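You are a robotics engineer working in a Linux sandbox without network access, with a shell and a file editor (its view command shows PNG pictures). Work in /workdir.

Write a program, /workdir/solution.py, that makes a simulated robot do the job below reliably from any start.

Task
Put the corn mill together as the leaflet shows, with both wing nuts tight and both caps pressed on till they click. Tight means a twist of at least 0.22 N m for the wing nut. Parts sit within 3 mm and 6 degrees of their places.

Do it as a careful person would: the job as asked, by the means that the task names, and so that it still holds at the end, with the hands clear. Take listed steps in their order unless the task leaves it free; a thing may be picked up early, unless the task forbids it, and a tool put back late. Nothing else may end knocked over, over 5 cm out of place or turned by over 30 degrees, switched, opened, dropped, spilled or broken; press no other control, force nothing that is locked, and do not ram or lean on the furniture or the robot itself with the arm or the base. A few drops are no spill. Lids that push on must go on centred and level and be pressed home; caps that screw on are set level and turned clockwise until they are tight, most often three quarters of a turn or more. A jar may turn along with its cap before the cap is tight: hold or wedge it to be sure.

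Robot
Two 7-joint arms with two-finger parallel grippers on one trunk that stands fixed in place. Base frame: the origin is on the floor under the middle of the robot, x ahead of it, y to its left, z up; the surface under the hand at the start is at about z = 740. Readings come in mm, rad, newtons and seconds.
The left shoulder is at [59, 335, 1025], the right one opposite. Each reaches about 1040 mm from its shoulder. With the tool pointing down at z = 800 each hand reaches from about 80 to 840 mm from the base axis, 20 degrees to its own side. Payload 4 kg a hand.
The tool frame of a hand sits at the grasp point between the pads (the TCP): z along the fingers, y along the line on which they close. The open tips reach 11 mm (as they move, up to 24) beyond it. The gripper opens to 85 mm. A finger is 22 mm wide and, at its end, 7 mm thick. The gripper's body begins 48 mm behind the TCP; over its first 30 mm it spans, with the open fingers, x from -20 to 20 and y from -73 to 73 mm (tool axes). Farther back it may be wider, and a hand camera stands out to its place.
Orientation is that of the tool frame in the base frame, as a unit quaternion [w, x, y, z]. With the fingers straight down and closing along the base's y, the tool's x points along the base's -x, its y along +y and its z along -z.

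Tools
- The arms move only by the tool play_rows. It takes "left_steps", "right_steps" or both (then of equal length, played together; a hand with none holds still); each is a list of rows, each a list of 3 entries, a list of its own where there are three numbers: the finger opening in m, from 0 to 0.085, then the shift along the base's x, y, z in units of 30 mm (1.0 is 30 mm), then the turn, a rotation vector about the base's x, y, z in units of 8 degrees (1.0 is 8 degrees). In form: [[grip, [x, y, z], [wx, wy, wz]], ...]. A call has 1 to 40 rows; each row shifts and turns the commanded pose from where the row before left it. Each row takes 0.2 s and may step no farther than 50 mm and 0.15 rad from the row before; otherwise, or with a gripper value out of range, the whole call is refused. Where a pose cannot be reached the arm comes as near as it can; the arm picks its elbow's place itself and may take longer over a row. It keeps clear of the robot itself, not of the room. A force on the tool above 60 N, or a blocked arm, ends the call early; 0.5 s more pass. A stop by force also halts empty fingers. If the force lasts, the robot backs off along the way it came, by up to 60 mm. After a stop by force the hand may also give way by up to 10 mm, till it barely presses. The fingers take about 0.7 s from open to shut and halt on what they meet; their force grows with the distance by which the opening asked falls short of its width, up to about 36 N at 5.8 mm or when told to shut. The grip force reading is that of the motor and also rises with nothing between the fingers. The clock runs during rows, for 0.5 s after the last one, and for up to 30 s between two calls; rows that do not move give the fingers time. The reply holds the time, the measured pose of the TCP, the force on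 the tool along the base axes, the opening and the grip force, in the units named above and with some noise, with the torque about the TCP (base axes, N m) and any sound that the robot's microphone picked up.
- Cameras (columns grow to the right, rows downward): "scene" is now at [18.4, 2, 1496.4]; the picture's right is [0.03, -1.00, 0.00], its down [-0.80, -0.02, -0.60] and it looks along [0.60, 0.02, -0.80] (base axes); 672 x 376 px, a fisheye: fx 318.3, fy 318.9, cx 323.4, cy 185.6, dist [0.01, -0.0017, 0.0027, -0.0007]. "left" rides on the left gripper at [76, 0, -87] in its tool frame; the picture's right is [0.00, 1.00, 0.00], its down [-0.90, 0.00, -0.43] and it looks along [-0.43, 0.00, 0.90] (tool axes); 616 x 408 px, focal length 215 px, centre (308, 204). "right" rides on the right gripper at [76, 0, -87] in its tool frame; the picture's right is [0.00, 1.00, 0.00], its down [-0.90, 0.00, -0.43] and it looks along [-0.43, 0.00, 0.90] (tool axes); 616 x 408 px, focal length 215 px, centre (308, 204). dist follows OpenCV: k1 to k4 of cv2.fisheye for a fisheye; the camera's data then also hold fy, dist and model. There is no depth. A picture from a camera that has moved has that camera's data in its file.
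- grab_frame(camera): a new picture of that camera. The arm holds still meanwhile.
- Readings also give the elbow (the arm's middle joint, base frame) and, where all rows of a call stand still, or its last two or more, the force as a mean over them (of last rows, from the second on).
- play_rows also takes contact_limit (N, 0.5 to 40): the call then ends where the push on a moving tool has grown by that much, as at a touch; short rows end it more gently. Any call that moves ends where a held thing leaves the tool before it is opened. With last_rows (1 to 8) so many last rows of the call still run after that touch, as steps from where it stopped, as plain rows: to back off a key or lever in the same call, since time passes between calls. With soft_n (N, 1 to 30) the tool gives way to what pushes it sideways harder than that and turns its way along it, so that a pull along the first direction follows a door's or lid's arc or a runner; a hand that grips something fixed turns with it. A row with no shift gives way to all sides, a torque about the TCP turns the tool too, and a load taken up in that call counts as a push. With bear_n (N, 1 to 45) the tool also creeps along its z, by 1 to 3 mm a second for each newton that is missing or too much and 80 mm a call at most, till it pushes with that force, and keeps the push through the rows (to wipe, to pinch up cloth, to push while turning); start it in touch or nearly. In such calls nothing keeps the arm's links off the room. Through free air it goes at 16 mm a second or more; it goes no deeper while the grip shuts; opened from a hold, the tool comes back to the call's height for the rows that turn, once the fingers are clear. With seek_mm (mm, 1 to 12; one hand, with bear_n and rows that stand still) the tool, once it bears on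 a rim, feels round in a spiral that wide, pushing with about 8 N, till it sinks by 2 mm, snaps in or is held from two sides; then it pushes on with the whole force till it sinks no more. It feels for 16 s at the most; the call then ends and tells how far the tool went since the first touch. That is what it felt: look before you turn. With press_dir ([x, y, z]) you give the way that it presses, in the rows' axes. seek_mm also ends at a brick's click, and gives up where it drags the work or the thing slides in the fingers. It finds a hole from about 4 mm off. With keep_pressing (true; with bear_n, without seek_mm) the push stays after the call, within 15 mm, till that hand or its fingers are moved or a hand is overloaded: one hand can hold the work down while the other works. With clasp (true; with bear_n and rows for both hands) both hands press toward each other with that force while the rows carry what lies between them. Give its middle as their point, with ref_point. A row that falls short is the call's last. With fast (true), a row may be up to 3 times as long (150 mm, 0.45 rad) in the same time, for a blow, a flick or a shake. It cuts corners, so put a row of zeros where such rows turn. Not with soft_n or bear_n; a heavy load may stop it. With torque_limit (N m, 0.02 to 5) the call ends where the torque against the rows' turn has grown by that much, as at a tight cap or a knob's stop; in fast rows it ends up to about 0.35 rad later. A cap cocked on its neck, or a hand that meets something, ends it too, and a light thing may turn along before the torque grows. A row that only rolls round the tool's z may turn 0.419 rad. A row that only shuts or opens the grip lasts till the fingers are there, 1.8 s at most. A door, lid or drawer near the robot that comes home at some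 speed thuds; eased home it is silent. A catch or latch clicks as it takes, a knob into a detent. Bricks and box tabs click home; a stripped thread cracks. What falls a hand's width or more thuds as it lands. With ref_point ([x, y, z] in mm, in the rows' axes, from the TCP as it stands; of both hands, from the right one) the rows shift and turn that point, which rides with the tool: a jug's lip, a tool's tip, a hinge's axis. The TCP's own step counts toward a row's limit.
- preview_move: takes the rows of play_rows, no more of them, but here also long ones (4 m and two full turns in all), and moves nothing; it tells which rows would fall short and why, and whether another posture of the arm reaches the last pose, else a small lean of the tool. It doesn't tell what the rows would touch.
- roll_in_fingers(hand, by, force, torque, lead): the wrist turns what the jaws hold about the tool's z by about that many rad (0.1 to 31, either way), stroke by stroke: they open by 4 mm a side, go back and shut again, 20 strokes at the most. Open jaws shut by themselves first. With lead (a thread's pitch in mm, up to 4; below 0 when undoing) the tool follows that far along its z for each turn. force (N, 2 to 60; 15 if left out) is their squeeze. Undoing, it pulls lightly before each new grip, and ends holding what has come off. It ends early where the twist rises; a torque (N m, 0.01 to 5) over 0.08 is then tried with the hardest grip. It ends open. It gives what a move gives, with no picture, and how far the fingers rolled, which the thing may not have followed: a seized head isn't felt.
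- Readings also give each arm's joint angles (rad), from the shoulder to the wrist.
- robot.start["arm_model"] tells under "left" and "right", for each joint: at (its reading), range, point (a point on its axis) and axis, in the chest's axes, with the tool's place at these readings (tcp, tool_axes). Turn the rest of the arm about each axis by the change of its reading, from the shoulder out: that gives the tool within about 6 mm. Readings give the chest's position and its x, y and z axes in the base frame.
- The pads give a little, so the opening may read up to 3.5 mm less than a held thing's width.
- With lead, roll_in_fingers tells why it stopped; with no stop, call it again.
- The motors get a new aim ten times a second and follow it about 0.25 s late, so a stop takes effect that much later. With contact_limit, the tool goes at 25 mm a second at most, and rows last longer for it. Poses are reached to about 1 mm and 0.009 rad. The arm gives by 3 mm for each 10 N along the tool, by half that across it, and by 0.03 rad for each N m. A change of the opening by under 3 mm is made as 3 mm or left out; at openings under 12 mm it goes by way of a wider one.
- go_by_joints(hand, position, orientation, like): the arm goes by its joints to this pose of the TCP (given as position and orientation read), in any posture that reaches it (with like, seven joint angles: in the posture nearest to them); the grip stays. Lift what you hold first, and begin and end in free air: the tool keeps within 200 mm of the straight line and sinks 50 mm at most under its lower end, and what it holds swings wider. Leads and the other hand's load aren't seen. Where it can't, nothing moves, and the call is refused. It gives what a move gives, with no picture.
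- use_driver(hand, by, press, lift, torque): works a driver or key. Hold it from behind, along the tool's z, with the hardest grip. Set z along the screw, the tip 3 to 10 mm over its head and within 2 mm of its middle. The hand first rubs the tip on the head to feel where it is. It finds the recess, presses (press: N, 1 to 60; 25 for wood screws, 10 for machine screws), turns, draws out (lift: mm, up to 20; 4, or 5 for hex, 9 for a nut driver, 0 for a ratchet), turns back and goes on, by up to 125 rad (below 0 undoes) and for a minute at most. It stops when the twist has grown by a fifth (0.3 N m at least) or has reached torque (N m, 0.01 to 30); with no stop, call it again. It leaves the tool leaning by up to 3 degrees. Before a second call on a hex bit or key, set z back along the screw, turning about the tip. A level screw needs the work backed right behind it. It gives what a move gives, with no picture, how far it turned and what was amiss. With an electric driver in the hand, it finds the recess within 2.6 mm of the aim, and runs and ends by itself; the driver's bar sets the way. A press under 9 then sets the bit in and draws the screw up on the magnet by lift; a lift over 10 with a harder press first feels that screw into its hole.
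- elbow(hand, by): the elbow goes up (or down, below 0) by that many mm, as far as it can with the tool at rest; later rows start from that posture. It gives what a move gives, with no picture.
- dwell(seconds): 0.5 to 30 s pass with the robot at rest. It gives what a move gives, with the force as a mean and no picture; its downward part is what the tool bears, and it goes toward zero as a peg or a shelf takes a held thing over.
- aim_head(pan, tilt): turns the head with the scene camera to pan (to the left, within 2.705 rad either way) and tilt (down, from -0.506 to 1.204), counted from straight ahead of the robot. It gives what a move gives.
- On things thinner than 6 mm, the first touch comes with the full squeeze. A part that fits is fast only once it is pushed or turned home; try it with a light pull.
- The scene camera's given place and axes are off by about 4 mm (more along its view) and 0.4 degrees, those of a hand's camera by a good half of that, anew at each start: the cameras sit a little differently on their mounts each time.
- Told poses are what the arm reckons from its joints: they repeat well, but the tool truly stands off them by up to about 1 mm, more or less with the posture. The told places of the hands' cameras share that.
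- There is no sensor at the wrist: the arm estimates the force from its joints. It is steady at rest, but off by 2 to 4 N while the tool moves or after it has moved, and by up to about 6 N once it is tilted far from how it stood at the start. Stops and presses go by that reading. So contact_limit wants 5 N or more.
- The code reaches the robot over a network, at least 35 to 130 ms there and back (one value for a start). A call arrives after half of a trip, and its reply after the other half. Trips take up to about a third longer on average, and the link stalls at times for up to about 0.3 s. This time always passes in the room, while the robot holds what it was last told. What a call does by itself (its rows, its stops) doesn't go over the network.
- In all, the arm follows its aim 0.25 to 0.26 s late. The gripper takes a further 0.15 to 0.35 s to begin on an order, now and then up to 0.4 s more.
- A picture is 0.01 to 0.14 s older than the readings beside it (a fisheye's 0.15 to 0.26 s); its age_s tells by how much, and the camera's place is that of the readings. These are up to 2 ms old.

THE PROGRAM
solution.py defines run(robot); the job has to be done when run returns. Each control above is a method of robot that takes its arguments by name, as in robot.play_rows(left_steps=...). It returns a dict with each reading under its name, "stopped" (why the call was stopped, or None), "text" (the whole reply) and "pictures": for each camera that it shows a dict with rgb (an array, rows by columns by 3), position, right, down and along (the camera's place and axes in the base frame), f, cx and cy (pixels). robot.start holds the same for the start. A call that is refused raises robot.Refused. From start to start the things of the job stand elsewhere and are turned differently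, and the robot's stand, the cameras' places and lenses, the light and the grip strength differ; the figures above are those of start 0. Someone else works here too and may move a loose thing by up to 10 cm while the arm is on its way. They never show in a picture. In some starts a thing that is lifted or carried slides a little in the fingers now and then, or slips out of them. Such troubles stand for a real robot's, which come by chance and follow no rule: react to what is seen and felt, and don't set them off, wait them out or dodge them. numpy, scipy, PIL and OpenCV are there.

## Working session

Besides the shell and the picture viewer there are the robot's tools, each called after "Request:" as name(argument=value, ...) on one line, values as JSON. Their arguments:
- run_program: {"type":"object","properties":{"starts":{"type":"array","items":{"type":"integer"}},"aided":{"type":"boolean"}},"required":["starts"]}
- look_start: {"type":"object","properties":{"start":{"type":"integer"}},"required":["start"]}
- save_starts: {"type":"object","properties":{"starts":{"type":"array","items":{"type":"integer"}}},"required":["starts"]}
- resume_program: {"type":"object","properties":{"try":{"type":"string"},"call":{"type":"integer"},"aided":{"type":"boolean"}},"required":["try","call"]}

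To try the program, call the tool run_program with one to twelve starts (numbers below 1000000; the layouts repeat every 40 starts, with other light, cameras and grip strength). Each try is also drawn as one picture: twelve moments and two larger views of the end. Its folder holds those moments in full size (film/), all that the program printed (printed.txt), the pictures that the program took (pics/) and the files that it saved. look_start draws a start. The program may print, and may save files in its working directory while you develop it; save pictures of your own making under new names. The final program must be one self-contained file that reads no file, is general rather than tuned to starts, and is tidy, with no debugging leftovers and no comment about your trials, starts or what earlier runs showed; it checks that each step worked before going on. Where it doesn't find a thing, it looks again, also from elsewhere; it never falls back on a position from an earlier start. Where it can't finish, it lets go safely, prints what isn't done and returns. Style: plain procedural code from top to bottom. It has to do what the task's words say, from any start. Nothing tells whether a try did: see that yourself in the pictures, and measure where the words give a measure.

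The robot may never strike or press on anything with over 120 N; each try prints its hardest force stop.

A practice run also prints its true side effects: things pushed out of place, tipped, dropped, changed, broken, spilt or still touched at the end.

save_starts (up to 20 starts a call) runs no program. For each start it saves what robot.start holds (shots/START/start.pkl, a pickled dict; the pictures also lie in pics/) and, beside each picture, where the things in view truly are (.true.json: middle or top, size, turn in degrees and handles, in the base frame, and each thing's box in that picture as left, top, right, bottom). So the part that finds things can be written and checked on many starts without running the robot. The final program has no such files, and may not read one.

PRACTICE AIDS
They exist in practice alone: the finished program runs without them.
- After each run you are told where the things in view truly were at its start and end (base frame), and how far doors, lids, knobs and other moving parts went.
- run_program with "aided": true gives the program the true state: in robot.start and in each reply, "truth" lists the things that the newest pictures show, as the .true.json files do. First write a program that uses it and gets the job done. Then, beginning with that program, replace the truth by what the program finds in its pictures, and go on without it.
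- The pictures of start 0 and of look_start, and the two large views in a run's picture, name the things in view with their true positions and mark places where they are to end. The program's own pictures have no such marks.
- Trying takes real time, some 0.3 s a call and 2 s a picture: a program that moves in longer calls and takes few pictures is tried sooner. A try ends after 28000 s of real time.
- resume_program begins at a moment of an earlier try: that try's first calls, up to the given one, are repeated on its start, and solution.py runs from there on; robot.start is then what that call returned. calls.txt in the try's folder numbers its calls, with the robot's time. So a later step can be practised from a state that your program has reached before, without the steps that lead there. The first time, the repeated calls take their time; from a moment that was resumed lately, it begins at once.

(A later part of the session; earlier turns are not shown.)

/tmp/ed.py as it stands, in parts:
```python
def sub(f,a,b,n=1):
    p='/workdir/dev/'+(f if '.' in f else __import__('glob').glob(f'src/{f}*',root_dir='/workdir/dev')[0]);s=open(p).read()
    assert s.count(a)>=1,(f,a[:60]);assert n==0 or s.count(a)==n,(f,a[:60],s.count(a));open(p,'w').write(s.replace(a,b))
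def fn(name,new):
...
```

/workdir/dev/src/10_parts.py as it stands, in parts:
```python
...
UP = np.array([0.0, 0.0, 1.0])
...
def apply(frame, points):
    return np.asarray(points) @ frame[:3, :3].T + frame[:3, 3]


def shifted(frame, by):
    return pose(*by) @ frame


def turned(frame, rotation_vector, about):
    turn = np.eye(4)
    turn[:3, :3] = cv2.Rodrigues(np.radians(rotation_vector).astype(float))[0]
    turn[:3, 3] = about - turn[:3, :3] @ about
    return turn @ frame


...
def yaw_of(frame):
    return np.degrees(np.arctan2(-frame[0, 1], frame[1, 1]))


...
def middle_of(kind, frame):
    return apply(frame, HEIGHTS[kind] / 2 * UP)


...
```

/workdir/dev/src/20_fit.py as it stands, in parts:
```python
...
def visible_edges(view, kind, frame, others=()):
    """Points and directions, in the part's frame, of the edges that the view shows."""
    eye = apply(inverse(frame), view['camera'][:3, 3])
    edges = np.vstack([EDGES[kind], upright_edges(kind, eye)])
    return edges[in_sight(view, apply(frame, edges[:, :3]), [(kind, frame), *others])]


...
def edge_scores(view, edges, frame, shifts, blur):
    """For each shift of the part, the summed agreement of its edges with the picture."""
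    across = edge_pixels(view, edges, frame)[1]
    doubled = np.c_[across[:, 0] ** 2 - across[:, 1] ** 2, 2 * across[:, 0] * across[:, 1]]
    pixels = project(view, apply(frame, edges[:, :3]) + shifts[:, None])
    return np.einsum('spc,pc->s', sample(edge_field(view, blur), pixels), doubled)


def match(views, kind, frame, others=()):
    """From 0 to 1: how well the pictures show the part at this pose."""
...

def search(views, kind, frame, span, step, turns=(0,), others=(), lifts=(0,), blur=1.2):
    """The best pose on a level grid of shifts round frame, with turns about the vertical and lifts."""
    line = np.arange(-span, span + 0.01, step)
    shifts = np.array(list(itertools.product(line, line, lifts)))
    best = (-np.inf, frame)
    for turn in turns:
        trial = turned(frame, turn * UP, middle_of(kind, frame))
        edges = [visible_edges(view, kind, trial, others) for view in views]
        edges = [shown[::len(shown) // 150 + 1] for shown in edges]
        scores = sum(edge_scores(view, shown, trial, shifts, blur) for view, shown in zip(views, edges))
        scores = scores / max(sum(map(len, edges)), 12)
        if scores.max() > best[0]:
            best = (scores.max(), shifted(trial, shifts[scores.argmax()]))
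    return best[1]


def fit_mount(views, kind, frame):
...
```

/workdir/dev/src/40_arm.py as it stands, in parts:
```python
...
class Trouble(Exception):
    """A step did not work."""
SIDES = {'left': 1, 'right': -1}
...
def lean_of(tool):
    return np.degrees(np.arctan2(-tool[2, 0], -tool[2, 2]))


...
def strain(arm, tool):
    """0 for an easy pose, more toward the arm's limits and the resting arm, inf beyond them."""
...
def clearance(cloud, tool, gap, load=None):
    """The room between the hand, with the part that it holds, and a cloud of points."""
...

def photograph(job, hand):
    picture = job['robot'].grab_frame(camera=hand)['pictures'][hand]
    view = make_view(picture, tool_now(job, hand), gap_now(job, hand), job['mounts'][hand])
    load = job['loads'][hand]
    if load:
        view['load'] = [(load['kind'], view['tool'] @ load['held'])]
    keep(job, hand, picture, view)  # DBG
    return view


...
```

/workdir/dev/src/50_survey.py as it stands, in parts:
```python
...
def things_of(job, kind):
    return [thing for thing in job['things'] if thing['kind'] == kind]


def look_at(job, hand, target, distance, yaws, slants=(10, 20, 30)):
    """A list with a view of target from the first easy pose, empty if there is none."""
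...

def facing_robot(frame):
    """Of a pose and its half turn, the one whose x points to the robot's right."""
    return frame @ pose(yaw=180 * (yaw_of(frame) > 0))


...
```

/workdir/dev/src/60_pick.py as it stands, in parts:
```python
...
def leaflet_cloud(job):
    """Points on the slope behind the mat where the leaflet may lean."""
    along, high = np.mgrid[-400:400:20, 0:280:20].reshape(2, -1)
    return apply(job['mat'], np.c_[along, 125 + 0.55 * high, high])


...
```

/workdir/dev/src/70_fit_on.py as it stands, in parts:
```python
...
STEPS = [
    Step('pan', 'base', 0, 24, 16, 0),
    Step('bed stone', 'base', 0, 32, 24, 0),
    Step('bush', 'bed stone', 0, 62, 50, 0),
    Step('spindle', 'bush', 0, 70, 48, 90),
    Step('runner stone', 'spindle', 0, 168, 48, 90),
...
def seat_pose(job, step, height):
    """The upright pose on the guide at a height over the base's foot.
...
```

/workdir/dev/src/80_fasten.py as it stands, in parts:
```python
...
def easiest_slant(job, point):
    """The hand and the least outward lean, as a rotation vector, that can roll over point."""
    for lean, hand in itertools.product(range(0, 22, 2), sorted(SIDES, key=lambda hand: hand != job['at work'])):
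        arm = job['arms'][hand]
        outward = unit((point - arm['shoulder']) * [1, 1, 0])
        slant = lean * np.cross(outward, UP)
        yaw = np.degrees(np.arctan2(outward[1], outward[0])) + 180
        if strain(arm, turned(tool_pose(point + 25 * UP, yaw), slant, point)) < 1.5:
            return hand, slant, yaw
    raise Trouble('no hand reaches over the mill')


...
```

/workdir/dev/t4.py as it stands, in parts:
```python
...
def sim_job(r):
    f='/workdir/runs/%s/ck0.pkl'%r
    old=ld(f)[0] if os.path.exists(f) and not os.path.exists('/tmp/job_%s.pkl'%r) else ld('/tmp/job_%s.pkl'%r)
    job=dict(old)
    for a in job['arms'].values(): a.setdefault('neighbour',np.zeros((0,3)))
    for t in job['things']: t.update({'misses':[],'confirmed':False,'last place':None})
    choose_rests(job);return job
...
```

```bash
cd /workdir/dev && cat vw.py tr.py st lg ed.py core.py | head -150; ls ../runs | tail -8
```

```text
# vw.py RUN n[:kind][:i] ...  (full picture with overlays, or a crop round a kind)
from core import *
d=sorted(glob.glob('/workdir/runs/*'+sys.argv[1]))[-1];ims=[]
for a in sys.argv[2:]:
    n,*k=a.split(':');v=lv(d,int(n))
    try: T=lv(d,int(n)+1)['things'] if a.endswith('+') else v['things']
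    except Exception: T=v['things']
    T=[dict(t) for t in T if t['pose'] is not None]
    for t in T:
        if 'held' in t and not t['fitted'] and v['gap']<t.get('hold',HOLDS[t['kind']])[0]+4: t['pose']=v['tool']@t['held']
    T=[(t['kind'],t['pose']) for t in T]
    if k and k[0]:
        t=min([t for t in T if t[0].startswith(k[0].rstrip('+'))],key=lambda t:length(t[1][:3,3]-v['tool'][:3,3]));o=[x for x in T if x is not t]
        ims+=[crop(v,*t,o,size=204,draw=dr,pad=1.8,label=n) for dr in (0,1)]
    else:
        im=(np.clip(v['rgb']/np.percentile(v['rgb'],99.5),0,1)**.7*255).astype(np.uint8)[:,:,::-1].copy()
        for t in T if k else []:
            for u in edge_pixels(v,visible_edges(v,*t,[x for x in T if x is not t]),t[1])[0][::2]: cv2.circle(im,tuple((u*8).round().astype(int)),3,(255,255,0),-1,cv2.LINE_AA,3)
        cv2.putText(im,n,(3,14),0,.5,(0,255,255),1);ims.append(im[:340])
sheet(ims,min(len(ims),2 if ims[0].shape[1]>300 else 6))
# tr.py RUN n0 n1 kind... : truth of kinds (in the base's frame if near) over the views
from core import *
d=sorted(glob.glob('/workdir/runs/*'+sys.argv[1]))[-1]
last=None
for n in range(int(sys.argv[2]),int(sys.argv[3])+1):
    r=ld(f'{d}/v{n:03d}.pkl');T=r['truth'] or []
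    s=' | '.join('%s %s yaw %s z %s%s'%(NAMES.get(t['name'],t['name']),t['centre'],t['yaw'],t['foot_top_z'],' tilt %s'%t['tilt'] if t.get('tilt') else '') for t in T if any(NAMES.get(t['name'],t['name']).startswith(k) for k in sys.argv[4:]))
    if s!=last: print(n,s)
    last=s
#!/bin/bash
# st RUN STEP [lines] : log of one step
/workdir/dev/lg $1 | awk -v s=$2 '/^== step/{on=($3==s||$3==s"h")} on' | head -${3:-30} | cut -c1-${W:-150}
#!/bin/bash
# lg [run] : short log
d=${1:-$(ls -d /workdir/runs/* | tail -1)}; [ -d "$d" ] || d=$(ls -d /workdir/runs/*$1 | tail -1)
grep -v -E "^   try|^found" $d/log.txt | sed -E 's/; the commanded pose.*//; s/stopped in row ([0-9]+) \((left|right) hand\)/STOP\1/; s/the force on the tool changed by as much as was asked/force/; s/the (left|right) tool went since the first touch/went/; s/ tilt 0.0//; s/ yaw -?0.0>/>/' | grep -v -E "cont=[0-9]+ .*\| $" | cut -c1-230
def sub(f,a,b,n=1):
    p='/workdir/dev/'+(f if '.' in f else __import__('glob').glob(f'src/{f}*',root_dir='/workdir/dev')[0]);s=open(p).read()
    assert s.count(a)>=1,(f,a[:60]);assert n==0 or s.count(a)==n,(f,a[:60],s.count(a));open(p,'w').write(s.replace(a,b))
def fn(name,new):
    import glob,re
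    for p in glob.glob('/workdir/dev/src/*.py'):
        s=open(p).read();m=re.search(r'^def %s\(.*?(?=^\n\n\S|\Z)'%name,s,re.S|re.M)
        if m:
            new=new.strip('\n')
            open(p,'w').write(s[:m.start()]+new+'\n'+s[m.end():] if new else s[:m.start()-2]+s[m.end():]);return
    raise KeyError(name)
import glob,os,sys,pickle,time
for f in sorted(glob.glob('/workdir/dev/src/*.py')): exec(compile(open(f).read(),f,'exec'))
np.set_printoptions(precision=2,suppress=True,linewidth=160)
NAMES={'corn mill base':'base','masa pan':'pan','furrowed bed stone':'bed stone','bronze bush':'bush','steel spindle':'spindle','runner stone':'runner stone','feed worm':'worm','corn hopper':'hopper','spacer tube':'tube','bridge bar':'bridge','washer':'washer','crank arm':'crank','wooden crank grip':'grip','wing nut':'wing nut','black spindle cap':'black cap','blue grip cap':'blue cap'}
def true_things(ts):
    out={}
    for t in ts:
        k=NAMES.get(t['name'],t['name']);f=pose(*t['centre'][:2],t['foot_top_z'][0],t['yaw'])
        if k=='crank': f=f@pose(-(HULLS[k][:,0].max()+HULLS[k][:,0].min())/2)
        out.setdefault((k,tuple(t['centre'])),(k,f))
    return list(out.values())
def ld(f): return pickle.load(open(f,'rb'))
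def crop(view,kind,frame,others=(),size=260,draw=True,label=None,pad=1.25,g=.6):
    px=project(view,apply(frame,HULLS[kind]));c=(px.max(0)+px.min(0))/2;w=min(600,max((px.max(0)-px.min(0)).max()*pad,40));s=size/w
    M=np.array([[-s,0,size/2+s*c[0]],[0,-s,size/2+s*c[1]]])
    im=cv2.warpAffine(np.float32(view['rgb'])/16,M,(size,size),flags=cv2.INTER_CUBIC);im=(np.clip(im/max(60,np.percentile(im,99.5)),0,1)**g*255).astype(np.uint8)[:,:,::-1].copy()
    if draw:
        for u in edge_pixels(view,visible_edges(view,kind,frame,others),frame)[0]@M[:,:2].T+M[:,2]: cv2.circle(im,tuple((u*8).round().astype(int)),7,(255,255,0),-1,cv2.LINE_AA,3)
    cv2.putText(im,label or kind,(3,12),0,.42,(0,255,255),1);return im
def sheet(ims,cols=6,out='/tmp/m.png'):
    ims=list(ims)
    while len(ims)%cols: ims.append(ims[0]*0)
    cv2.imwrite(out,np.vstack([np.hstack(ims[i:i+cols]) for i in range(0,len(ims),cols)]))
def lv(d,n,mount=None):
    r=ld(f'{d}/v{n:03d}.pkl');p=dict(r['picture'],rgb=cv2.imdecode(r['picture']['rgb'],1))
    v=make_view(p,r['tool'],r['gap'],r['mount'] if mount is None else mount);v.update(n=n,hand=r['hand'],truth=r['truth'],things=r['things'],call=r['call']);return v
def rundir(s): return sorted(glob.glob(f'/workdir/runs/*_start{s}'))[-1]
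import json
def start_truth(s): return true_things(sum([json.load(open(f))['things'] for f in glob.glob(f'/workdir/shots/{s}/pics/*.true.json')],[]))
def start_views(s):
    d=ld(f'/workdir/shots/{s}/start.pkl');return [make_view(d['pictures']['scene'])]+[make_view(d['pictures'][h],tool_now({'reply':d},h)) for h in SIDES]
L=[]
def tilt_of(f): return np.degrees(np.arccos(np.clip(f[2,2],-1,1)))
def note(*a): L.append(a)
021_start8
021_start9
022_start5
022_start6
023_start16
023_start19
023_start5
023_start6
```

```bash
cd /workdir/dev && W=200 ./st 023_start19 17 120
```

```text
== step 17 grip call 768 t 1911
   plan grip 4.793 (left 24 71.15 -30 0 44) <729.3 -8.7 932.0 yaw 63.5>
   sight grip [232] 1.05 [0.76] <460.5 -311.0 750.0> [-0.3 0.52 0. ]
      askew grip 0.825 0.8428 1.454 <460.7 -311.3 748.7 yaw -0.0 tilt 0.7>
   sight grip [232, 233] 0.83 [0.75 0.37] <460.8 -311.1 750.0> [ 0.33 -0.07 0. ]
   gripped grip 234 23.6 moved [-0.11 -0.43 -0. ] held [-18.48 0.05 42.79] 0.17
== step 17h grip call 777 t 1927
   load 236 slide -4 gain 0.04 
   measured base 236 [-0.09 1.17 0. ] <739.7 80.0 750.0 yaw -101.6> 0.68
   measured crank 236 [ 0.98 -0.36 -0.03] <-1.7 -0.1 159.7 yaw -6.7 tilt 0.3> 0.35
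   lower 182 -> 178.3 [ 0.74 -0.45]
   load 237 slide -7.5 gain 0.04 
    #786 1943 l  [709.2 1. 998.4] yaw 124.4 F [-0.6 1.4 1.1] Tz -0.02 gap 36.5 | heard: thud
   measured base 238 [ 0.25 -0.34 0. ] <739.9 79.7 750.0 yaw -101.4> 0.37
   measured crank 238 [-0.13 0.33 0.26] <-1.8 -0.1 159.7 yaw -4.7 tilt 0.4> 0.15
   measured grip 238 [-0.37 0.5 -0. ] <87.3 -7.9 182.3 yaw -4.7 tilt 0.4> -0.11
   home 238 0.03095
   measured base 239 [-0.32 0.63 0. ] <739.6 80.3 750.0 yaw -101.5> 0.73
   measured crank 239 [-0.34 0.28 0.22] <-1.8 -0.1 159.7 yaw 1.1 tilt 0.6> 0.25
   measured grip 239 [-0.17 0.49 -0. ] <87.1 0.9 182.5 yaw 1.1 tilt 0.6> 0.15
   home 239 0.03908
   measured base 240 [ 0.75 -0.53 0. ] <740.3 79.7 750.0 yaw -101.6> 0.65
   measured crank 240 [-0.77 -0.81 -0.27] <-1.2 -0.3 159.7 yaw 7.1 tilt 0.5> 0.38
   measured grip 240 [-0.37 -0.19 -0. ] <87.5 9.6 182.2 yaw 7.1 tilt 0.5> -0.1
   home 240 -0.02562
TROUBLE the grip is not on its seat 241
   seek grip [711.86 -3.69 750. ] [242, 243]
   seek grip [727.72 75.79 750. ] [244]
   seek grip [ 714.97 -113.78 750. ] [245, 246, 247] (0.8616 <547.0 -150.2 763.4 yaw 58.0 tilt 91.3>)
   plan grip 3.499 (right 24 90 25 0 44) <578.6 -54.5 750.0 yaw 45.0>
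   sight grip [248] 0.99 [0.71] <546.7 -150.6 763.3 yaw 57.9 tilt 90.2> [-0.29 -0.34 -0.15]
   sight grip [248, 249] 1.03 [0.72 0.76] <546.5 -150.1 763.3 yaw 58.1 tilt 90.9> [-0.23 0.47 0.03]
   gripped grip 250 23.2 moved [ 0.29 -0.6 -0.43] held [-21.79 -0.09 26.47] 0.61
   load 251 slide 0.5 gain 0 
   plan grip 4.764 (right 24 116.2 -30 0 44) <733.2 -8.6 932.0 yaw 63.4>
   sight grip [252] 1.19 [0.86] <578.8 -56.7 750.0 yaw 45.0> [ 0.11 -2.17 0. ]
      askew grip 1.081 1.116 1.875 <578.6 -56.3 748.3 yaw 45.0 tilt 0.9>
   sight grip [252, 253] 1.08 [0.86 0.67] <578.9 -56.4 750.0 yaw 45.0> [0.12 0.28 0. ]
   gripped grip 254 23.2 moved [ 0.04 -0.41 -0. ] held [-18.41 0.26 42.69] 0.64
== step 17h grip call 828 t 2027
   load 256 slide 4.5 gain 0.03 
   measured base 256 [-0.88 -1.42 0. ] <739.5 78.3 750.0 yaw -101.5> 0.43
   measured crank 256 [-0.59 -0.93 -0.65] <-0.5 -0.7 159.5 yaw 4.8 tilt 0.1> 0.65
   lower 182 -> 177.9 [ 0.45 -0.54]
   load 257 slide -3 gain 0.02 
   measured base 258 [-0.04 0.49 0. ] <739.4 78.8 750.0 yaw -101.5> 0.46
   measured crank 258 [-0.46 -1.15 -0.94] <-0.1 -0.7 159.4 yaw 4.8 tilt 0.5> 0.66
   measured grip 258 [-0.17 -0.19 -0. ] <90.0 6.7 181.1 yaw 4.8 tilt 0.5> 0.79
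   home 258 0.6576
```

```bash
cd /workdir/dev && export OMP_NUM_THREADS=1; python3 tr.py 023_start19 205 262 crank grip | cut -c1-220; W=200 ./st 023_start19 15 120;  W=200 ./st 023_start19 16 120
```

```text
205 crank [640.0, -171.0, 788.0] yaw -97.0 z [750.0, 825.0] | grip [461.0, -312.0, 772.0] yaw -128.0 z [750.0, 794.0]
211 crank [640.0, -171.0, 788.0] yaw -98.0 z [750.0, 825.0] | grip [461.0, -312.0, 772.0] yaw -128.0 z [750.0, 794.0]
218 crank [757.0, 75.0, 1000.0] yaw -12.0 z [962.0, 1038.0] | grip [461.0, -312.0, 772.0] yaw -128.0 z [750.0, 794.0]
219 crank [758.0, 75.0, 948.0] yaw -12.0 z [910.0, 986.0] | grip [461.0, -312.0, 772.0] yaw -128.0 z [750.0, 794.0]
220 crank [757.0, 76.0, 948.0] yaw -12.0 z [910.0, 986.0] | grip [461.0, -312.0, 772.0] yaw -128.0 z [750.0, 794.0]
221 crank [741.0, 63.0, 948.0] yaw -94.0 z [909.0, 987.0] tilt 1 | grip [461.0, -312.0, 772.0] yaw -128.0 z [750.0, 794.0]
222 crank [740.0, 63.0, 948.0] yaw -97.0 z [909.0, 986.0] tilt 1 | grip [461.0, -312.0, 772.0] yaw -128.0 z [750.0, 794.0]
223 crank [739.0, 63.0, 948.0] yaw -97.0 z [909.0, 986.0] tilt 1 | grip [461.0, -312.0, 772.0] yaw -128.0 z [750.0, 794.0]
224 crank [739.0, 63.0, 948.0] yaw -99.0 z [909.0, 986.0] tilt 1 | grip [461.0, -312.0, 772.0] yaw -128.0 z [750.0, 794.0]
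229 crank [737.0, 62.0, 948.0] yaw -98.0 z [910.0, 986.0] | grip [461.0, -312.0, 772.0] yaw -128.0 z [750.0, 794.0]
230 crank [737.0, 62.0, 948.0] yaw -98.0 z [910.0, 985.0] | grip [461.0, -312.0, 772.0] yaw -128.0 z [750.0, 794.0]
231 crank [738.0, 63.0, 948.0] yaw -97.0 z [909.0, 986.0] tilt 1 | grip [461.0, -312.0, 772.0] yaw -128.0 z [750.0, 794.0]
234 crank [738.0, 63.0, 948.0] yaw -97.0 z [909.0, 986.0] tilt 1 | grip [460.0, -312.0, 772.0] yaw -127.0 z [750.0, 794.0]
235 crank [738.0, 63.0, 948.0] yaw -97.0 z [909.0, 986.0] tilt 1 | grip [668.0, -51.0, 1088.0] yaw -74.0 z [1066.0, 1110.0]
236 crank [738.0, 63.0, 948.0] yaw -97.0 z [909.0, 986.0] tilt 1 | grip [730.0, -9.0, 1028.0] yaw -74.0 z [1006.0, 1050.0]
237 crank [736.0, 59.0, 947.0] yaw -98.0 z [906.0, 988.0] tilt 2 | grip [713.0, -5.0, 950.0] yaw -74.0 z [928.0, 972.0]
238 crank [737.0, 61.0, 947.0] yaw -97.0 z [909.0, 986.0] tilt 1 | grip [650.0, -29.0, 762.0] yaw 58.0 z [747.0, 777.0] tilt 90
239 crank [737.0, 61.0, 948.0] yaw -97.0 z [909.0, 986.0] | grip [567.0, -163.0, 762.0] yaw 58.0 z [745.0, 779.0] tilt 90
250 crank [738.0, 61.0, 948.0] yaw -97.0 z [909.0, 986.0] | grip [567.0, -163.0, 762.0] yaw 59.0 z [745.0, 779.0] tilt 90
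251 crank [738.0, 61.0, 948.0] yaw -97.0 z [909.0, 986.0] | grip [579.0, -55.0, 813.0] yaw 90.0 z [791.0, 835.0]
252 crank [738.0, 61.0, 948.0] yaw -97.0 z [909.0, 986.0] | grip [580.0, -56.0, 772.0] yaw 90.0 z [750.0, 794.0]
254 crank [738.0, 61.0, 948.0] yaw -97.0 z [909.0, 986.0] | grip [579.0, -56.0, 772.0] yaw 89.0 z [750.0, 794.0]
255 crank [738.0, 61.0, 948.0] yaw -97.0 z [910.0, 986.0] | grip [745.0, -81.0, 1088.0] yaw 117.0 z [1066.0, 1110.0]
256 crank [738.0, 61.0, 948.0] yaw -97.0 z [910.0, 986.0] | grip [732.0, -8.0, 1030.0] yaw 116.0 z [1008.0, 1052.0]
257 crank [737.0, 61.0, 947.0] yaw -97.0 z [907.0, 987.0] tilt 2 | grip [728.0, -11.0, 952.0] yaw 116.0 z [930.0, 974.0]
258 crank [737.0, 61.0, 947.0] yaw -97.0 z [909.0, 986.0] tilt 1 | grip [728.0, -11.0, 953.0] yaw 115.0 z [931.0, 975.0] tilt 1
261 crank [737.0, 61.0, 948.0] yaw -97.0 z [909.0, 986.0] tilt 1 | grip [728.0, -11.0, 953.0] yaw 115.0 z [931.0, 975.0] tilt 1
262 crank [737.0, 61.0, 948.0] yaw -97.0 z [909.0, 986.0] | grip [729.0, -11.0, 953.0] yaw 115.0 z [931.0, 975.0]
== step 15 crank call 671 t 1702
   plan crank 19.5 (left 22 180 -20 0 42) <739.9 79.1 910.0 yaw -12.3>
   sight crank [208] 1.03 [0.67] <642.4 -152.2 750.0 yaw -97.5> [0.35 1.45 0. ]
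      askew crank 0.8982 0.9051 0.8977 <642.3 -152.1 750.5 yaw -97.2 tilt 0.4>
   sight crank [208, 209] 0.9 [0.68 0.51] <642.4 -152.2 750.0 yaw -97.3> [-0.07 -0.06 0. ]
   gripped crank 210 22 moved [ 0.2 -0.31 0. ] held [-7.99 0.06 30.3 ] 0.43
    #681 1724 l  [ 642.5 -150.4 821.3] yaw 82.8 F [2.1 1.6 2.2] Tz -0.07 gap 0 | STOP6: the held thing left the tool
TROUBLE the crank slipped out of the fingers 211
   seek crank [ 642.15 -153.26 750. ] [212, 213, 214] (0.9787 <642.0 -153.5 750.0 yaw -98.1>)
   plan crank 20.16 (left 22 180 -20 0 42) <739.9 79.1 910.0 yaw -12.3>
   sight crank [215] 1.03 [0.67] <642.6 -152.9 750.0 yaw -98.2> [0.6 0.53 0. ]
      askew crank 0.8991 0.9068 0.8326 <642.4 -152.7 750.5 yaw -98.1 tilt 0.3>
   sight crank [215, 216] 0.9 [0.67 0.52] <642.5 -152.8 750.0 yaw -98.1> [-0.12 0.15 0. ]
   gripped crank 217 22 moved [ 0.26 -0.27 0. ] held [-8.23 -0.19 30.52] 0.43
== step 15h crank call 700 t 1769
   load 218 slide -0.5 gain 0 
   measured base 218 [-0.04 0.74 0. ] <739.7 79.6 750.0 yaw -101.6> 0.46
   measured spindle 218 [0. 0. 0.] <-0.0 0.0 48.1 yaw -90.7 tilt 0.1> 0
   lower 160 -> 159.7 [ 0.83 -0.61]
   load 219 slide 1 gain 0 
   true [-0. 0.] 0.6836
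   measured base 220 [ 0.19 -0.16 0. ] <739.9 79.5 750.0 yaw -101.5> 0.51
   measured spindle 220 [-0.53 -0.18 0. ] <-0.0 -0.0 48.1 yaw -90.7 tilt 0.1> 0.38
   measured crank 220 [-0.58 0.04 0. ] <0.2 -0.4 160.0 yaw 89.5> 0.63
   home 220 0.9656
   swing -89.52
   measured crank 221 [ 0.61 0.36 -0.56] <-0.5 -0.3 159.7 yaw 8.4 tilt 0.5> 0.56
   swing -8.445
   measured crank 222 [-0.15 0.98 0.77] <-0.8 0.4 159.7 yaw 4.8 tilt 1.1> 0.53
   swing -4.841
   measured crank 223 [-0.17 0.98 0.5 ] <-1.4 0.6 159.8 yaw 4.3 tilt 1.2> 0.6
   swing -4.303
   measured crank 224 [ 0.42 0.07 -0.09] <-1.6 0.9 159.8 yaw 2.1 tilt 1.5> 0.53
== step 16 black cap call 738 t 1852
   plan black cap 7.703 (right 20.8 191.2 -30 0 40.8) <739.6 79.5 932.0 yaw 33.5>
   sight black cap [225] 1.06 [0.83] <765.4 -112.1 750.0> [ 0.13 -0.86 0. ]
      askew black cap 1.039 1.044 0.5526 <765.2 -111.7 749.7 yaw 0.0 tilt 1.5>
   sight black cap [225, 226] 1.04 [0.83 0.78] <765.3 -112.0 750.0> [-0.04 0.07 0. ]
   gripped black cap 227 20.9 moved [ 0.1 -0.13 -0. ] held [-9.68 0.19 27.89] 0.44
== step 16h black cap call 748 t 1872
   load 228 slide 3.5 gain 0.03 
   measured base 228 [-0.23 -0.61 0. ] <739.7 78.8 750.0 yaw -101.6> 0.69
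   measured spindle 228 [0. 0. 0.] <-0.0 -0.0 48.1 yaw -90.7 tilt 0.1> 0
    #752 1880 r cont=9 [735.8 75.4 962.2] yaw -135.9 F [ 2.2 -1.3 2.2] Tz 0.17 gap 20.5 | STOP9: force
   lower 182 -> 183.2 [0.5 0.12]
   load 229 slide 2.5 gain 0.02 
   measured base 230 [ 0.08 -0.02 0. ] <739.8 78.8 750.0 yaw -101.5> 0.67
   measured spindle 230 [0. 0. 0.] <-0.0 -0.0 48.1 yaw -90.7 tilt 0.1> 0
   measured black cap 230 [-0.06 0.22 0. ] <-0.2 -0.4 182.0 yaw 134.8> 0.8
   home 230 1.023
    #760 1898 l cont=8 [735.7 81. 974.1] yaw 150.4 F [0.2 1.5 2.2] Tz -0.04 gap 0 | STOP10: force
    #761 1899 l bear=10 [736.4 80.4 973.7] yaw 150.4 F [-0.5 0.7 9.9] Tz 0 gap 0 | 
   pressed 10 [ 0.82 -0.18 1.38]
    #762 1901 l bear=15 [736.8 80.4 973.6] yaw 150.5 F [-0.4 0.9 14.9] Tz -0.02 gap 0 | 
   pressed 15 [ 1.22 -0.18 1.28]
    #763 1903 l bear=20 [736.8 80.6 973.5] yaw 150.6 F [-0.7 1. 19.4] Tz -0.02 gap 0 | 
   pressed 20 [1.22 0.02 1.18]
    #764 1905 l bear=25 [737. 80.5 972.6] yaw 150.6 F [-1.6 1.5 25. ] Tz -0.02 gap 0 | 
   pressed 25 [ 1.42 -0.08 0.28]
    #765 1907 l bear=30 [737.3 80.2 972.3] yaw 150.6 F [-1.1 1.2 29.3] Tz -0.01 gap 0 | heard: snap
   pressed 30 [ 1.72 -0.38 -0.02]
   measured crank 231 [-1.73 0.14 -0.53] <-1.7 -0.1 159.7 yaw 4.6 tilt 0.3> 0.63
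```

```bash
cd /workdir/dev && export OMP_NUM_THREADS=1; python3 vw.py 023_start19 231:+ 235:+ 236:+ 237:
```

```text
Traceback (most recent call last):
  File "/workdir/dev/vw.py", line 20, in <module>
    sheet(ims,min(len(ims),2 if ims[0].shape[1]>300 else 6))
    ~~~~~^^^^^^^^^^^^^^^^^^^^^^^^^^^^^^^^^^^^^^^^^^^^^^^^^^^
  File "/workdir/dev/core.py", line 23, in sheet
    cv2.imwrite(out,np.vstack([np.hstack(ims[i:i+cols]) for i in range(0,len(ims),cols)]))
                               ~~~~~~~~~^^^^^^^^^^^^^^^
ValueError: all the input array dimensions except for the concatenation axis must match exactly, but along dimension 0, the array at index 0 has size 340 and the array at index 1 has size 204
```

View /tmp/m.png

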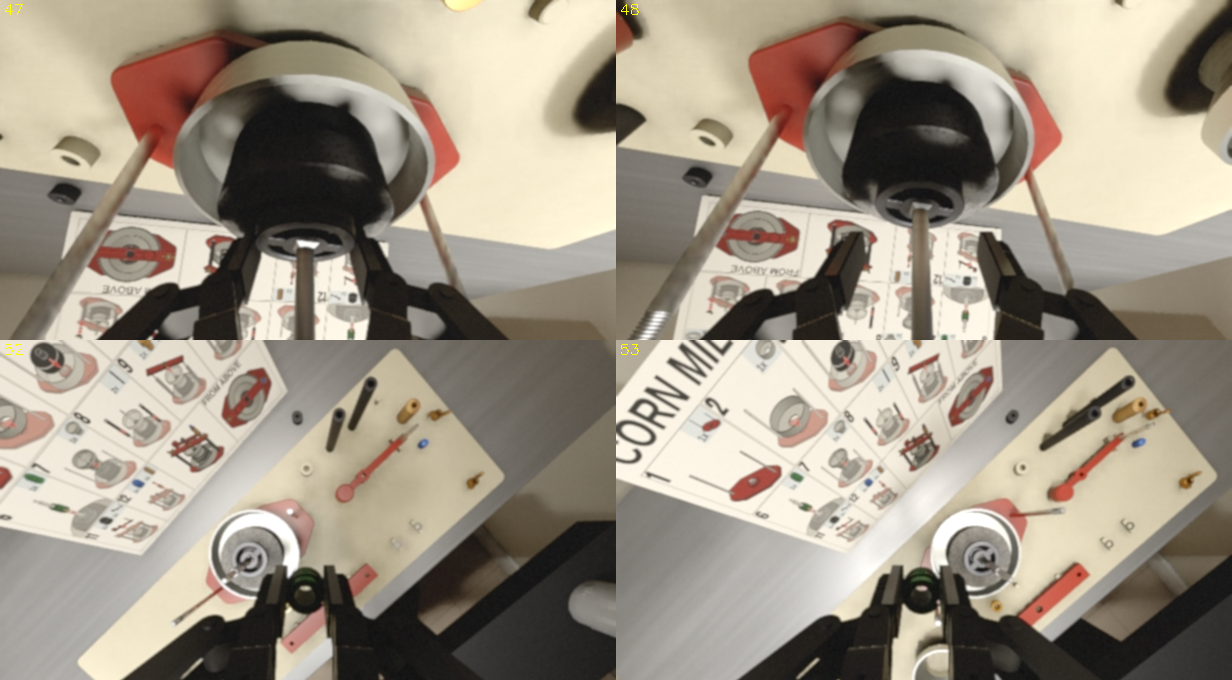

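```bash
cd /workdir/dev && export OMP_NUM_THREADS=1; python3 vw.py 023_start19 235: 236: 237: 239:
```

```text
(no output)
```

View /tmp/m.png

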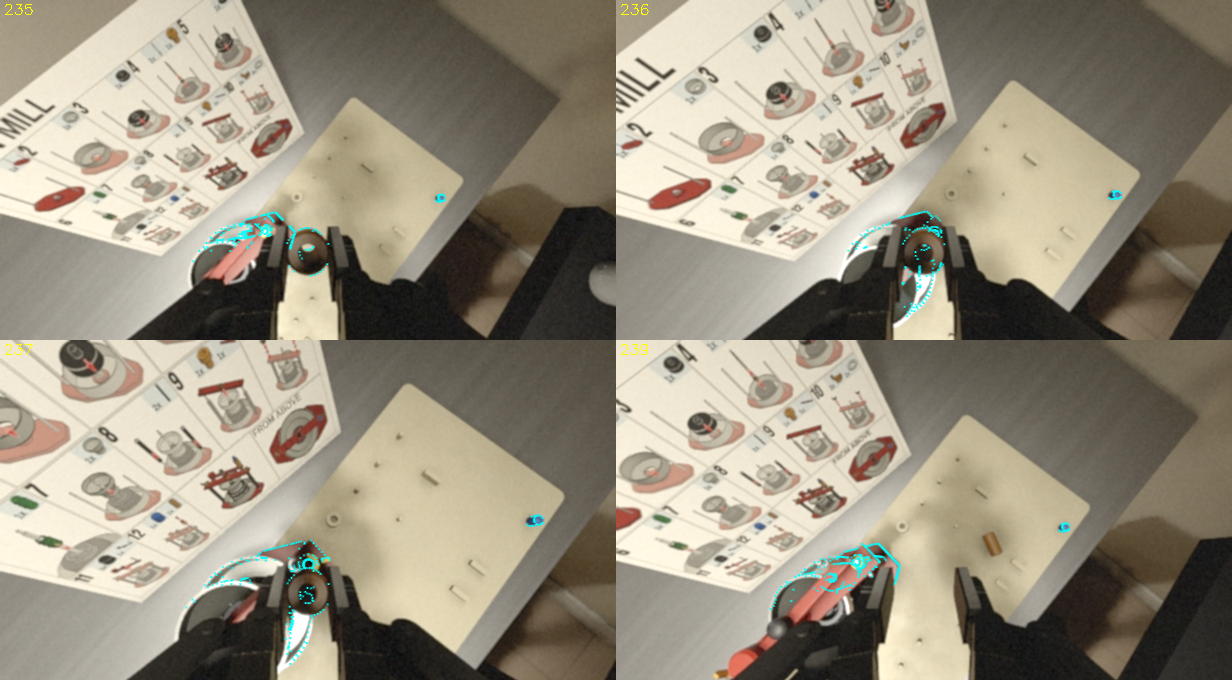

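```bash
cd /workdir/dev && cat > /tmp/low.py <<'E'
import glob,re,collections,sys
R=collections.defaultdict(list)
for d in sorted(glob.glob('/workdir/runs/%s*'%sys.argv[1])):
    try: L=open(d+'/log.txt').read().split('\n')
    except: continue
    kind=None
    for i,l in enumerate(L):
        if l.startswith('== step'): kind=re.match(r'== step (\d+)h? (.*) call',l).groups()
        m=re.match(r'   lower (\S+) -> (\S+)',l)
        if m:
            v=float(m[2])-float(m[1])
            R[(int(kind[0]),kind[1])].append('%.0f%s'%(v,'' if 'stopped in row' in L[i-1] else '!'))
for k in sorted(R): print(k,' '.join(R[k]))
E
python3 /tmp/low.py '02[123]'; grep -h "   lean" ../runs/023_*/log.txt | cut -c1-100 | head -60
```

```text
(0, 'pan') -2! -0! -1! -2! 0! 0 1 0! -1! 0 1 1! 0! 1
(1, 'bed stone') 9 9 0 7 7 8 8 8 8 9 9 9 9 9 9 9 9 9 9 9 9 9 9 9 9 9 9 7 7 8 8 9 9 8 8
(2, 'bush') -0! -0! 0! -0! -0! 0! -0 -0 -0 0 0 2 0 -1
(3, 'spindle') -0! 0! 35 34 31 8 0! 0! 0! -0! -0! 0 -0! 0! -0! -0! -0
(4, 'runner stone') -0! 2 6 6 -0 5 5 4 0 0 0 1 0 1! -0 0
(5, 'worm') -0 104 104 104 104 104 -0! -1 -1 104 104 104 104 104 104 104 104 102 3 0 -0 -0! 104 104 103 103 104 104 104 104 104 104 104 104 104 103 102 29 29 28 27 27 27 27 27 28 28 27 27 26 26 26 26 29 28 28 27 27 27 27 27 28 28 27 28 28 28 27 26 -0! -0! 91 -1
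(6, 'hopper') -0 13 13 0 -0 25 24 12 12 10 22 21 -1 1 -0 -0! -1! -1!
(7, 'tube') 0 -0! 0 0 -0 -0 0 0 1! -1 -0
(8, 'tube') -0 0 -0 -0! 0 -0 -0 -0 -1! 0! 0!
(9, 'bridge') 0! -0! -0 0! 53 53 53 53 53 53 53 53 53 53 53 53 53 53 53 -0 0 -0! -0! 22 22 -0! -0
(10, 'bush') 11 -0! 0! -2! -0! 45 45 38 8 8 -0! 12 12 37 36 11 10 -1! 0! -0!
(11, 'washer') 16 2 2 1 1 2 1! 1 4! 5! 16 16
(12, 'washer') 16 16 2 2! 2 1 1 4! 5! 5!
(13, 'wing nut') -0! -2 6 -1! -0! -1! 1
(14, 'wing nut') -0! 5 5 4 3 -0! 0! -0!
(15, 'crank') -0! 0 -0! 0! -0!
(16, 'black cap') 2 0 1 2 2
(17, 'grip') -2! 42 41 -4! -4! -3! -2!
(18, 'blue cap') -1 -2! -2! -2! -5!
   lean [44, 45, 46] [-0.31 0.61] 0.2878 0.2707
   lean [48] [ 8.12 -8.24] 0.2527 -0.08446
   lean [52, 53, 54] [-7.99 1.79] 0.125 -0.1003
   lean [58, 59, 60] [ 12.06 -11.75] 0.01185 -0.09596
   lean [69, 70, 71] [-12.44 12.52] 0.06049 -0.1448
   lean [75, 76, 77] [-7.75 6.97] 0.09403 -0.06559
   lean [86, 87, 88] [-12.25 9.18] 0.0733 -0.03835
   lean [92, 93, 94] [-10.89 8.84] 0.1303 -0.09313
   lean [103, 104, 105] [-12.42 5.18] 0.08528 -0.06932
   lean [109, 110, 111] [-12.29 5.98] 0.06908 -0.07602
   lean [49, 50, 51] [ 0.27 -0.43] 0.314 0.3151
   lean [53] [-0.02 11.81] -0.02402 -0.3064
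   lean [57, 58, 59] [-0.05 -0.08] 0.2112 0.2118
   lean [61] [ 0.04 -0.22] 0.5071 0.4951
   lean [121, 122, 123] [ 0.03 -0.09] 0.4025 0.3752
   lean [125] [-1.29 -0.26] 0.5601 0.5657
   lean [129, 130, 131] [12.03 -4.06] 0.3244 0.2084
   lean [135, 136, 137] [-2.18 -1.71] 0.2698 0.08366
   lean [48, 49, 50] [-0.58 0.21] 0.3877 0.3577
   lean [52] [-12.3 6.2] 0.3567 -0.0775
   lean [56, 57, 58] [-0.76 0.25] 0.3161 0.2676
   lean [60] [-4.6 1.87] 0.4651 0.235
   lean [82, 83, 84] [0.03 3.72] 0.2549 -0.08371
   lean [87] [0.15 1.8 ] 0.434 0.3238
   lean [91, 92, 93] [0.02 1.89] 0.3763 0.2181
   lean [44, 45, 46] [ 0.59 -0.06] 0.3127 0.2965
   lean [48] [-10.97 10.09] 0.2065 -0.09529
   lean [52, 53, 54] [-0.03 -0.39] 0.2988 0.2973
   lean [56] [-3.71 1.95] 0.5471 0.1032
   lean [78, 79, 80] [-0.14 -0.25] 0.2941 0.284
   lean [82] [-0.76 0.95] 0.4323 0.3861
   lean [86, 87, 88] [-0.36 -0.18] 0.353 0.3612
```

```bash
cd /workdir/dev && export OMP_NUM_THREADS=1 && cp -r src src_023 && cat > /tmp/e.py <<'E'
import sys;sys.path.insert(0,'/workdir/dev')
from ed import *
fn('search','''
def search(views, kind, frame, span, step, turns=(0,), others=(), lifts=(0,), blur=1.2):
    """The best pose on a level grid of shifts round frame, with turns about the vertical and lifts."""
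    line = np.arange(-span, span + 0.01, step)
    shifts = np.array(list(itertools.product(line, line, lifts)))
    best = (-np.inf, frame)
    for turn in turns:
        trial = turned(frame, turn * UP, middle_of(kind, frame))
        edges = [visible_edges(view, kind, trial, others) for view in views]
        edges = [shown[::len(shown) // 150 + 1] for shown in edges]
        scores = sum(edge_scores(view, shown, trial, shifts, blur) for view, shown in zip(views, edges))
        scores = scores / max(sum(map(len, edges)), 12)
        if scores.max() > best[0]:
            best = (scores.max(), shifted(trial, shifts[scores.argmax()]))
    return best[1]
''')
sub('40','''def photograph(job, hand):''','''def hands_in_turn(job):
    """Both hands, first the one at work."""
    return sorted(SIDES, key=lambda hand: hand != job['at work'])


def photograph(job, hand):''')
sub('80',"sorted(SIDES, key=lambda hand: hand != job['at work'])","hands_in_turn(job)")
sub('50','''def facing_robot(frame):''','''def look_round(job, target, distance):
    """Views of a point of the mill, slantwise from two sides that are about at a right angle."""
    views = []
    for first in (135, 45):
        for hand in hands_in_turn(job):
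            yaws = SIDES[hand] * (first + np.array([0, 180, -20, 160, 20, 200]))
            new = look_at(job, hand, target, distance, yaws, (40, 25))
            if new:
                views += new
                break
    if not views:
        raise Trouble('no hand gets a view of the mill')
    return views


def facing_robot(frame):''')
E
python3 /tmp/e.py; cat t4.py | head -60
```

```text
# t4.py RUN... : plans all steps offline from a run's survey
from core import *
class R: pass
def sim_job(r):
    f='/workdir/runs/%s/ck0.pkl'%r
    old=ld(f)[0] if os.path.exists(f) and not os.path.exists('/tmp/job_%s.pkl'%r) else ld('/tmp/job_%s.pkl'%r)
    job=dict(old)
    for a in job['arms'].values(): a.setdefault('neighbour',np.zeros((0,3)))
    for t in job['things']: t.update({'misses':[],'confirmed':False,'last place':None})
    choose_rests(job);return job
if __name__=='__main__':
  import core
  for s in sys.argv[1:]:
    job=sim_job(s);out=[];t0=time.time()
    def pk(job,t,g): out.append('[%s %s lean %d'%(t['kind'][:5],g.hand[0],g.lean));job['_']=t;job['_g']=inverse(t['pose'])@grasp_pose(t['kind'],t['pose'],g);return True
    def sd(job,h,goal): job['_']['pose']=goal;out.append('-> %d roll %d]'%(lean_of(goal@job['_g']),roll_of(goal)))
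    core.pick=pk;core.set_down=sd
    for st in STEPS:
        for _ in range(4):
            c,p,t=min([(*plan_fitting(job,t,st),t) for t in things_of(job,st.kind) if not t['fitted']],key=lambda a:a[0])
            if p: break
            try: rearrange(job,t)
            except Trouble: break
        if not p or c>5.5: out.append(st.kind[:5]+(':NONE' if not p else ':%s%d/%.0f'%(p.hand[0],p.lean,c)))
        if p: job['at work']=p[0]
        t['pose']=seat_pose(job,st,st.seat);t['fitted']=True
        if st.kind in('wing nut',)+CAPS:
            try: out.append('%d'%length(easiest_slant(job,apply(t['pose'],15*UP))[1]))
            except Trouble: out.append('X')
    print(s,job['base']['pose'][:2,3].round(),' '.join(out),round(time.time()-t0),'s',flush=True)
```

```bash
cd /workdir/dev && export OMP_NUM_THREADS=1 && ls ../runs/*/ck0.pkl | cut -d/ -f3 | tail -36 | tr '\n' ' '; ls /tmp/job_*; cat > t12.py <<'E'
from t4 import *
import core
for s in sys.argv[1:]:
    job=sim_job(s);out=[]
    def tv(job,h,g,gap=None): out.append('%s y%d l%d z%d st%.1f lf%d'%(h[0],yaw_of(g),lean_of(g),g[2,3],strain(job['arms'][h],g),clearance(leaflet_cloud(job),g,85)))
    core.travel=tv;core.photograph=lambda job,h:1;core.park=lambda *a:None
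    for i,st in enumerate(STEPS):
        if i in(5,10,17):
            job['at work']='right'
            look_round(job,apply(job['base']['pose'],[26*(i==17),0,170]),240);out.append('|')
        t=[t for t in things_of(job,st.kind) if not t['fitted']][0]
        t['pose']=seat_pose(job,st,st.seat);t['fitted']=True
    print(s,job['base']['pose'][:2,3].round(),'  '.join(out[3:]),flush=True)
E
python3 t12.py $(ls ../runs/02[13]*/ck0.pkl | cut -d/ -f3) 2>&1 | tail -20
```

```text
008_start1 021_start0 021_start13 021_start19 021_start2 021_start3 021_start4 021_start5 021_start7 021_start8 021_start9 022_start5 022_start6 023_start16 023_start19 023_start5 023_start6 /tmp/job_020_start10.pkl
/tmp/job_020_start6.pkl
021_start0 [671.  62.] r y-24 l29 z1066 st1.7 lf35  r y25 l29 z1066 st0.1 lf35  |  r y-24 l29 z1066 st0.4 lf35  r y25 l29 z1066 st0.1 lf35  |
021_start13 [606.  47.] r y-24 l14 z1039 st0.0 lf35  r y25 l29 z1066 st0.0 lf35  |  r y-24 l14 z1039 st0.0 lf35  r y25 l29 z1066 st0.0 lf35  |
021_start19 [740.  79.] l y-45 l29 z1066 st0.0 lf35  l y25 l29 z1066 st0.0 lf35  |  l y-45 l29 z1066 st0.0 lf35  l y25 l29 z1066 st0.0 lf35  |
021_start2 [519. 126.] r y115 l29 z1066 st0.0 lf35  r y25 l14 z1039 st0.0 lf35  |  r y115 l14 z1039 st0.0 lf35  r y25 l14 z1039 st0.0 lf35  |
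021_start3 [642.  62.] r y-24 l29 z1066 st0.3 lf35  r y25 l29 z1066 st0.0 lf35  |  r y-24 l29 z1066 st0.0 lf35  r y25 l29 z1066 st0.0 lf35  |
021_start4 [463. 148.] r y115 l14 z1039 st0.0 lf35  r y45 l29 z1066 st0.0 lf35  |  r y135 l14 z1039 st0.1 lf35  r y45 l29 z1066 st0.1 lf35  |
021_start5 [583.  99.] r y-24 l29 z1066 st0.2 lf35  r y25 l14 z1039 st0.0 lf35  |  r y-24 l14 z1039 st0.0 lf35  r y25 l14 z1039 st0.0 lf35  |
021_start7 [525.  87.] r y115 l14 z1039 st0.0 lf35  r y25 l14 z1039 st0.0 lf35  |  r y-45 l14 z1039 st0.0 lf35  r y25 l14 z1039 st0.0 lf35  |
021_start8 [604. 162.] l y135 l0 z1050 st0.0 lf35  l y45 l14 z1039 st0.0 lf35  |  l y-45 l29 z1066 st0.0 lf35  l y45 l14 z1039 st0.0 lf35  |
021_start9 [484.  95.] r y135 l14 z1039 st0.1 lf35  r y25 l14 z1039 st0.0 lf35  |  r y135 l14 z1039 st0.0 lf35  r y25 l14 z1039 st0.0 lf35  |
023_start16 [580.  98.] r y-24 l29 z1066 st0.1 lf35  r y25 l14 z1039 st0.0 lf35  |  r y-24 l14 z1039 st0.0 lf35  r y25 l14 z1039 st0.0 lf35  |
023_start19 [740.  79.] l y-45 l29 z1066 st0.0 lf35  l y25 l29 z1066 st0.0 lf35  |  l y-45 l29 z1066 st0.0 lf35  l y25 l29 z1066 st0.0 lf35  |
023_start5 [583.  99.] r y-24 l29 z1066 st0.1 lf35  r y25 l14 z1039 st0.0 lf35  |  r y-24 l14 z1039 st0.0 lf35  r y25 l14 z1039 st0.0 lf35  |
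023_start6 [496.  91.] r y135 l0 z1050 st0.2 lf35  r y25 l14 z1039 st0.0 lf35  |  r y135 l14 z1039 st0.0 lf35  r y25 l14 z1039 st0.0 lf35  |
```

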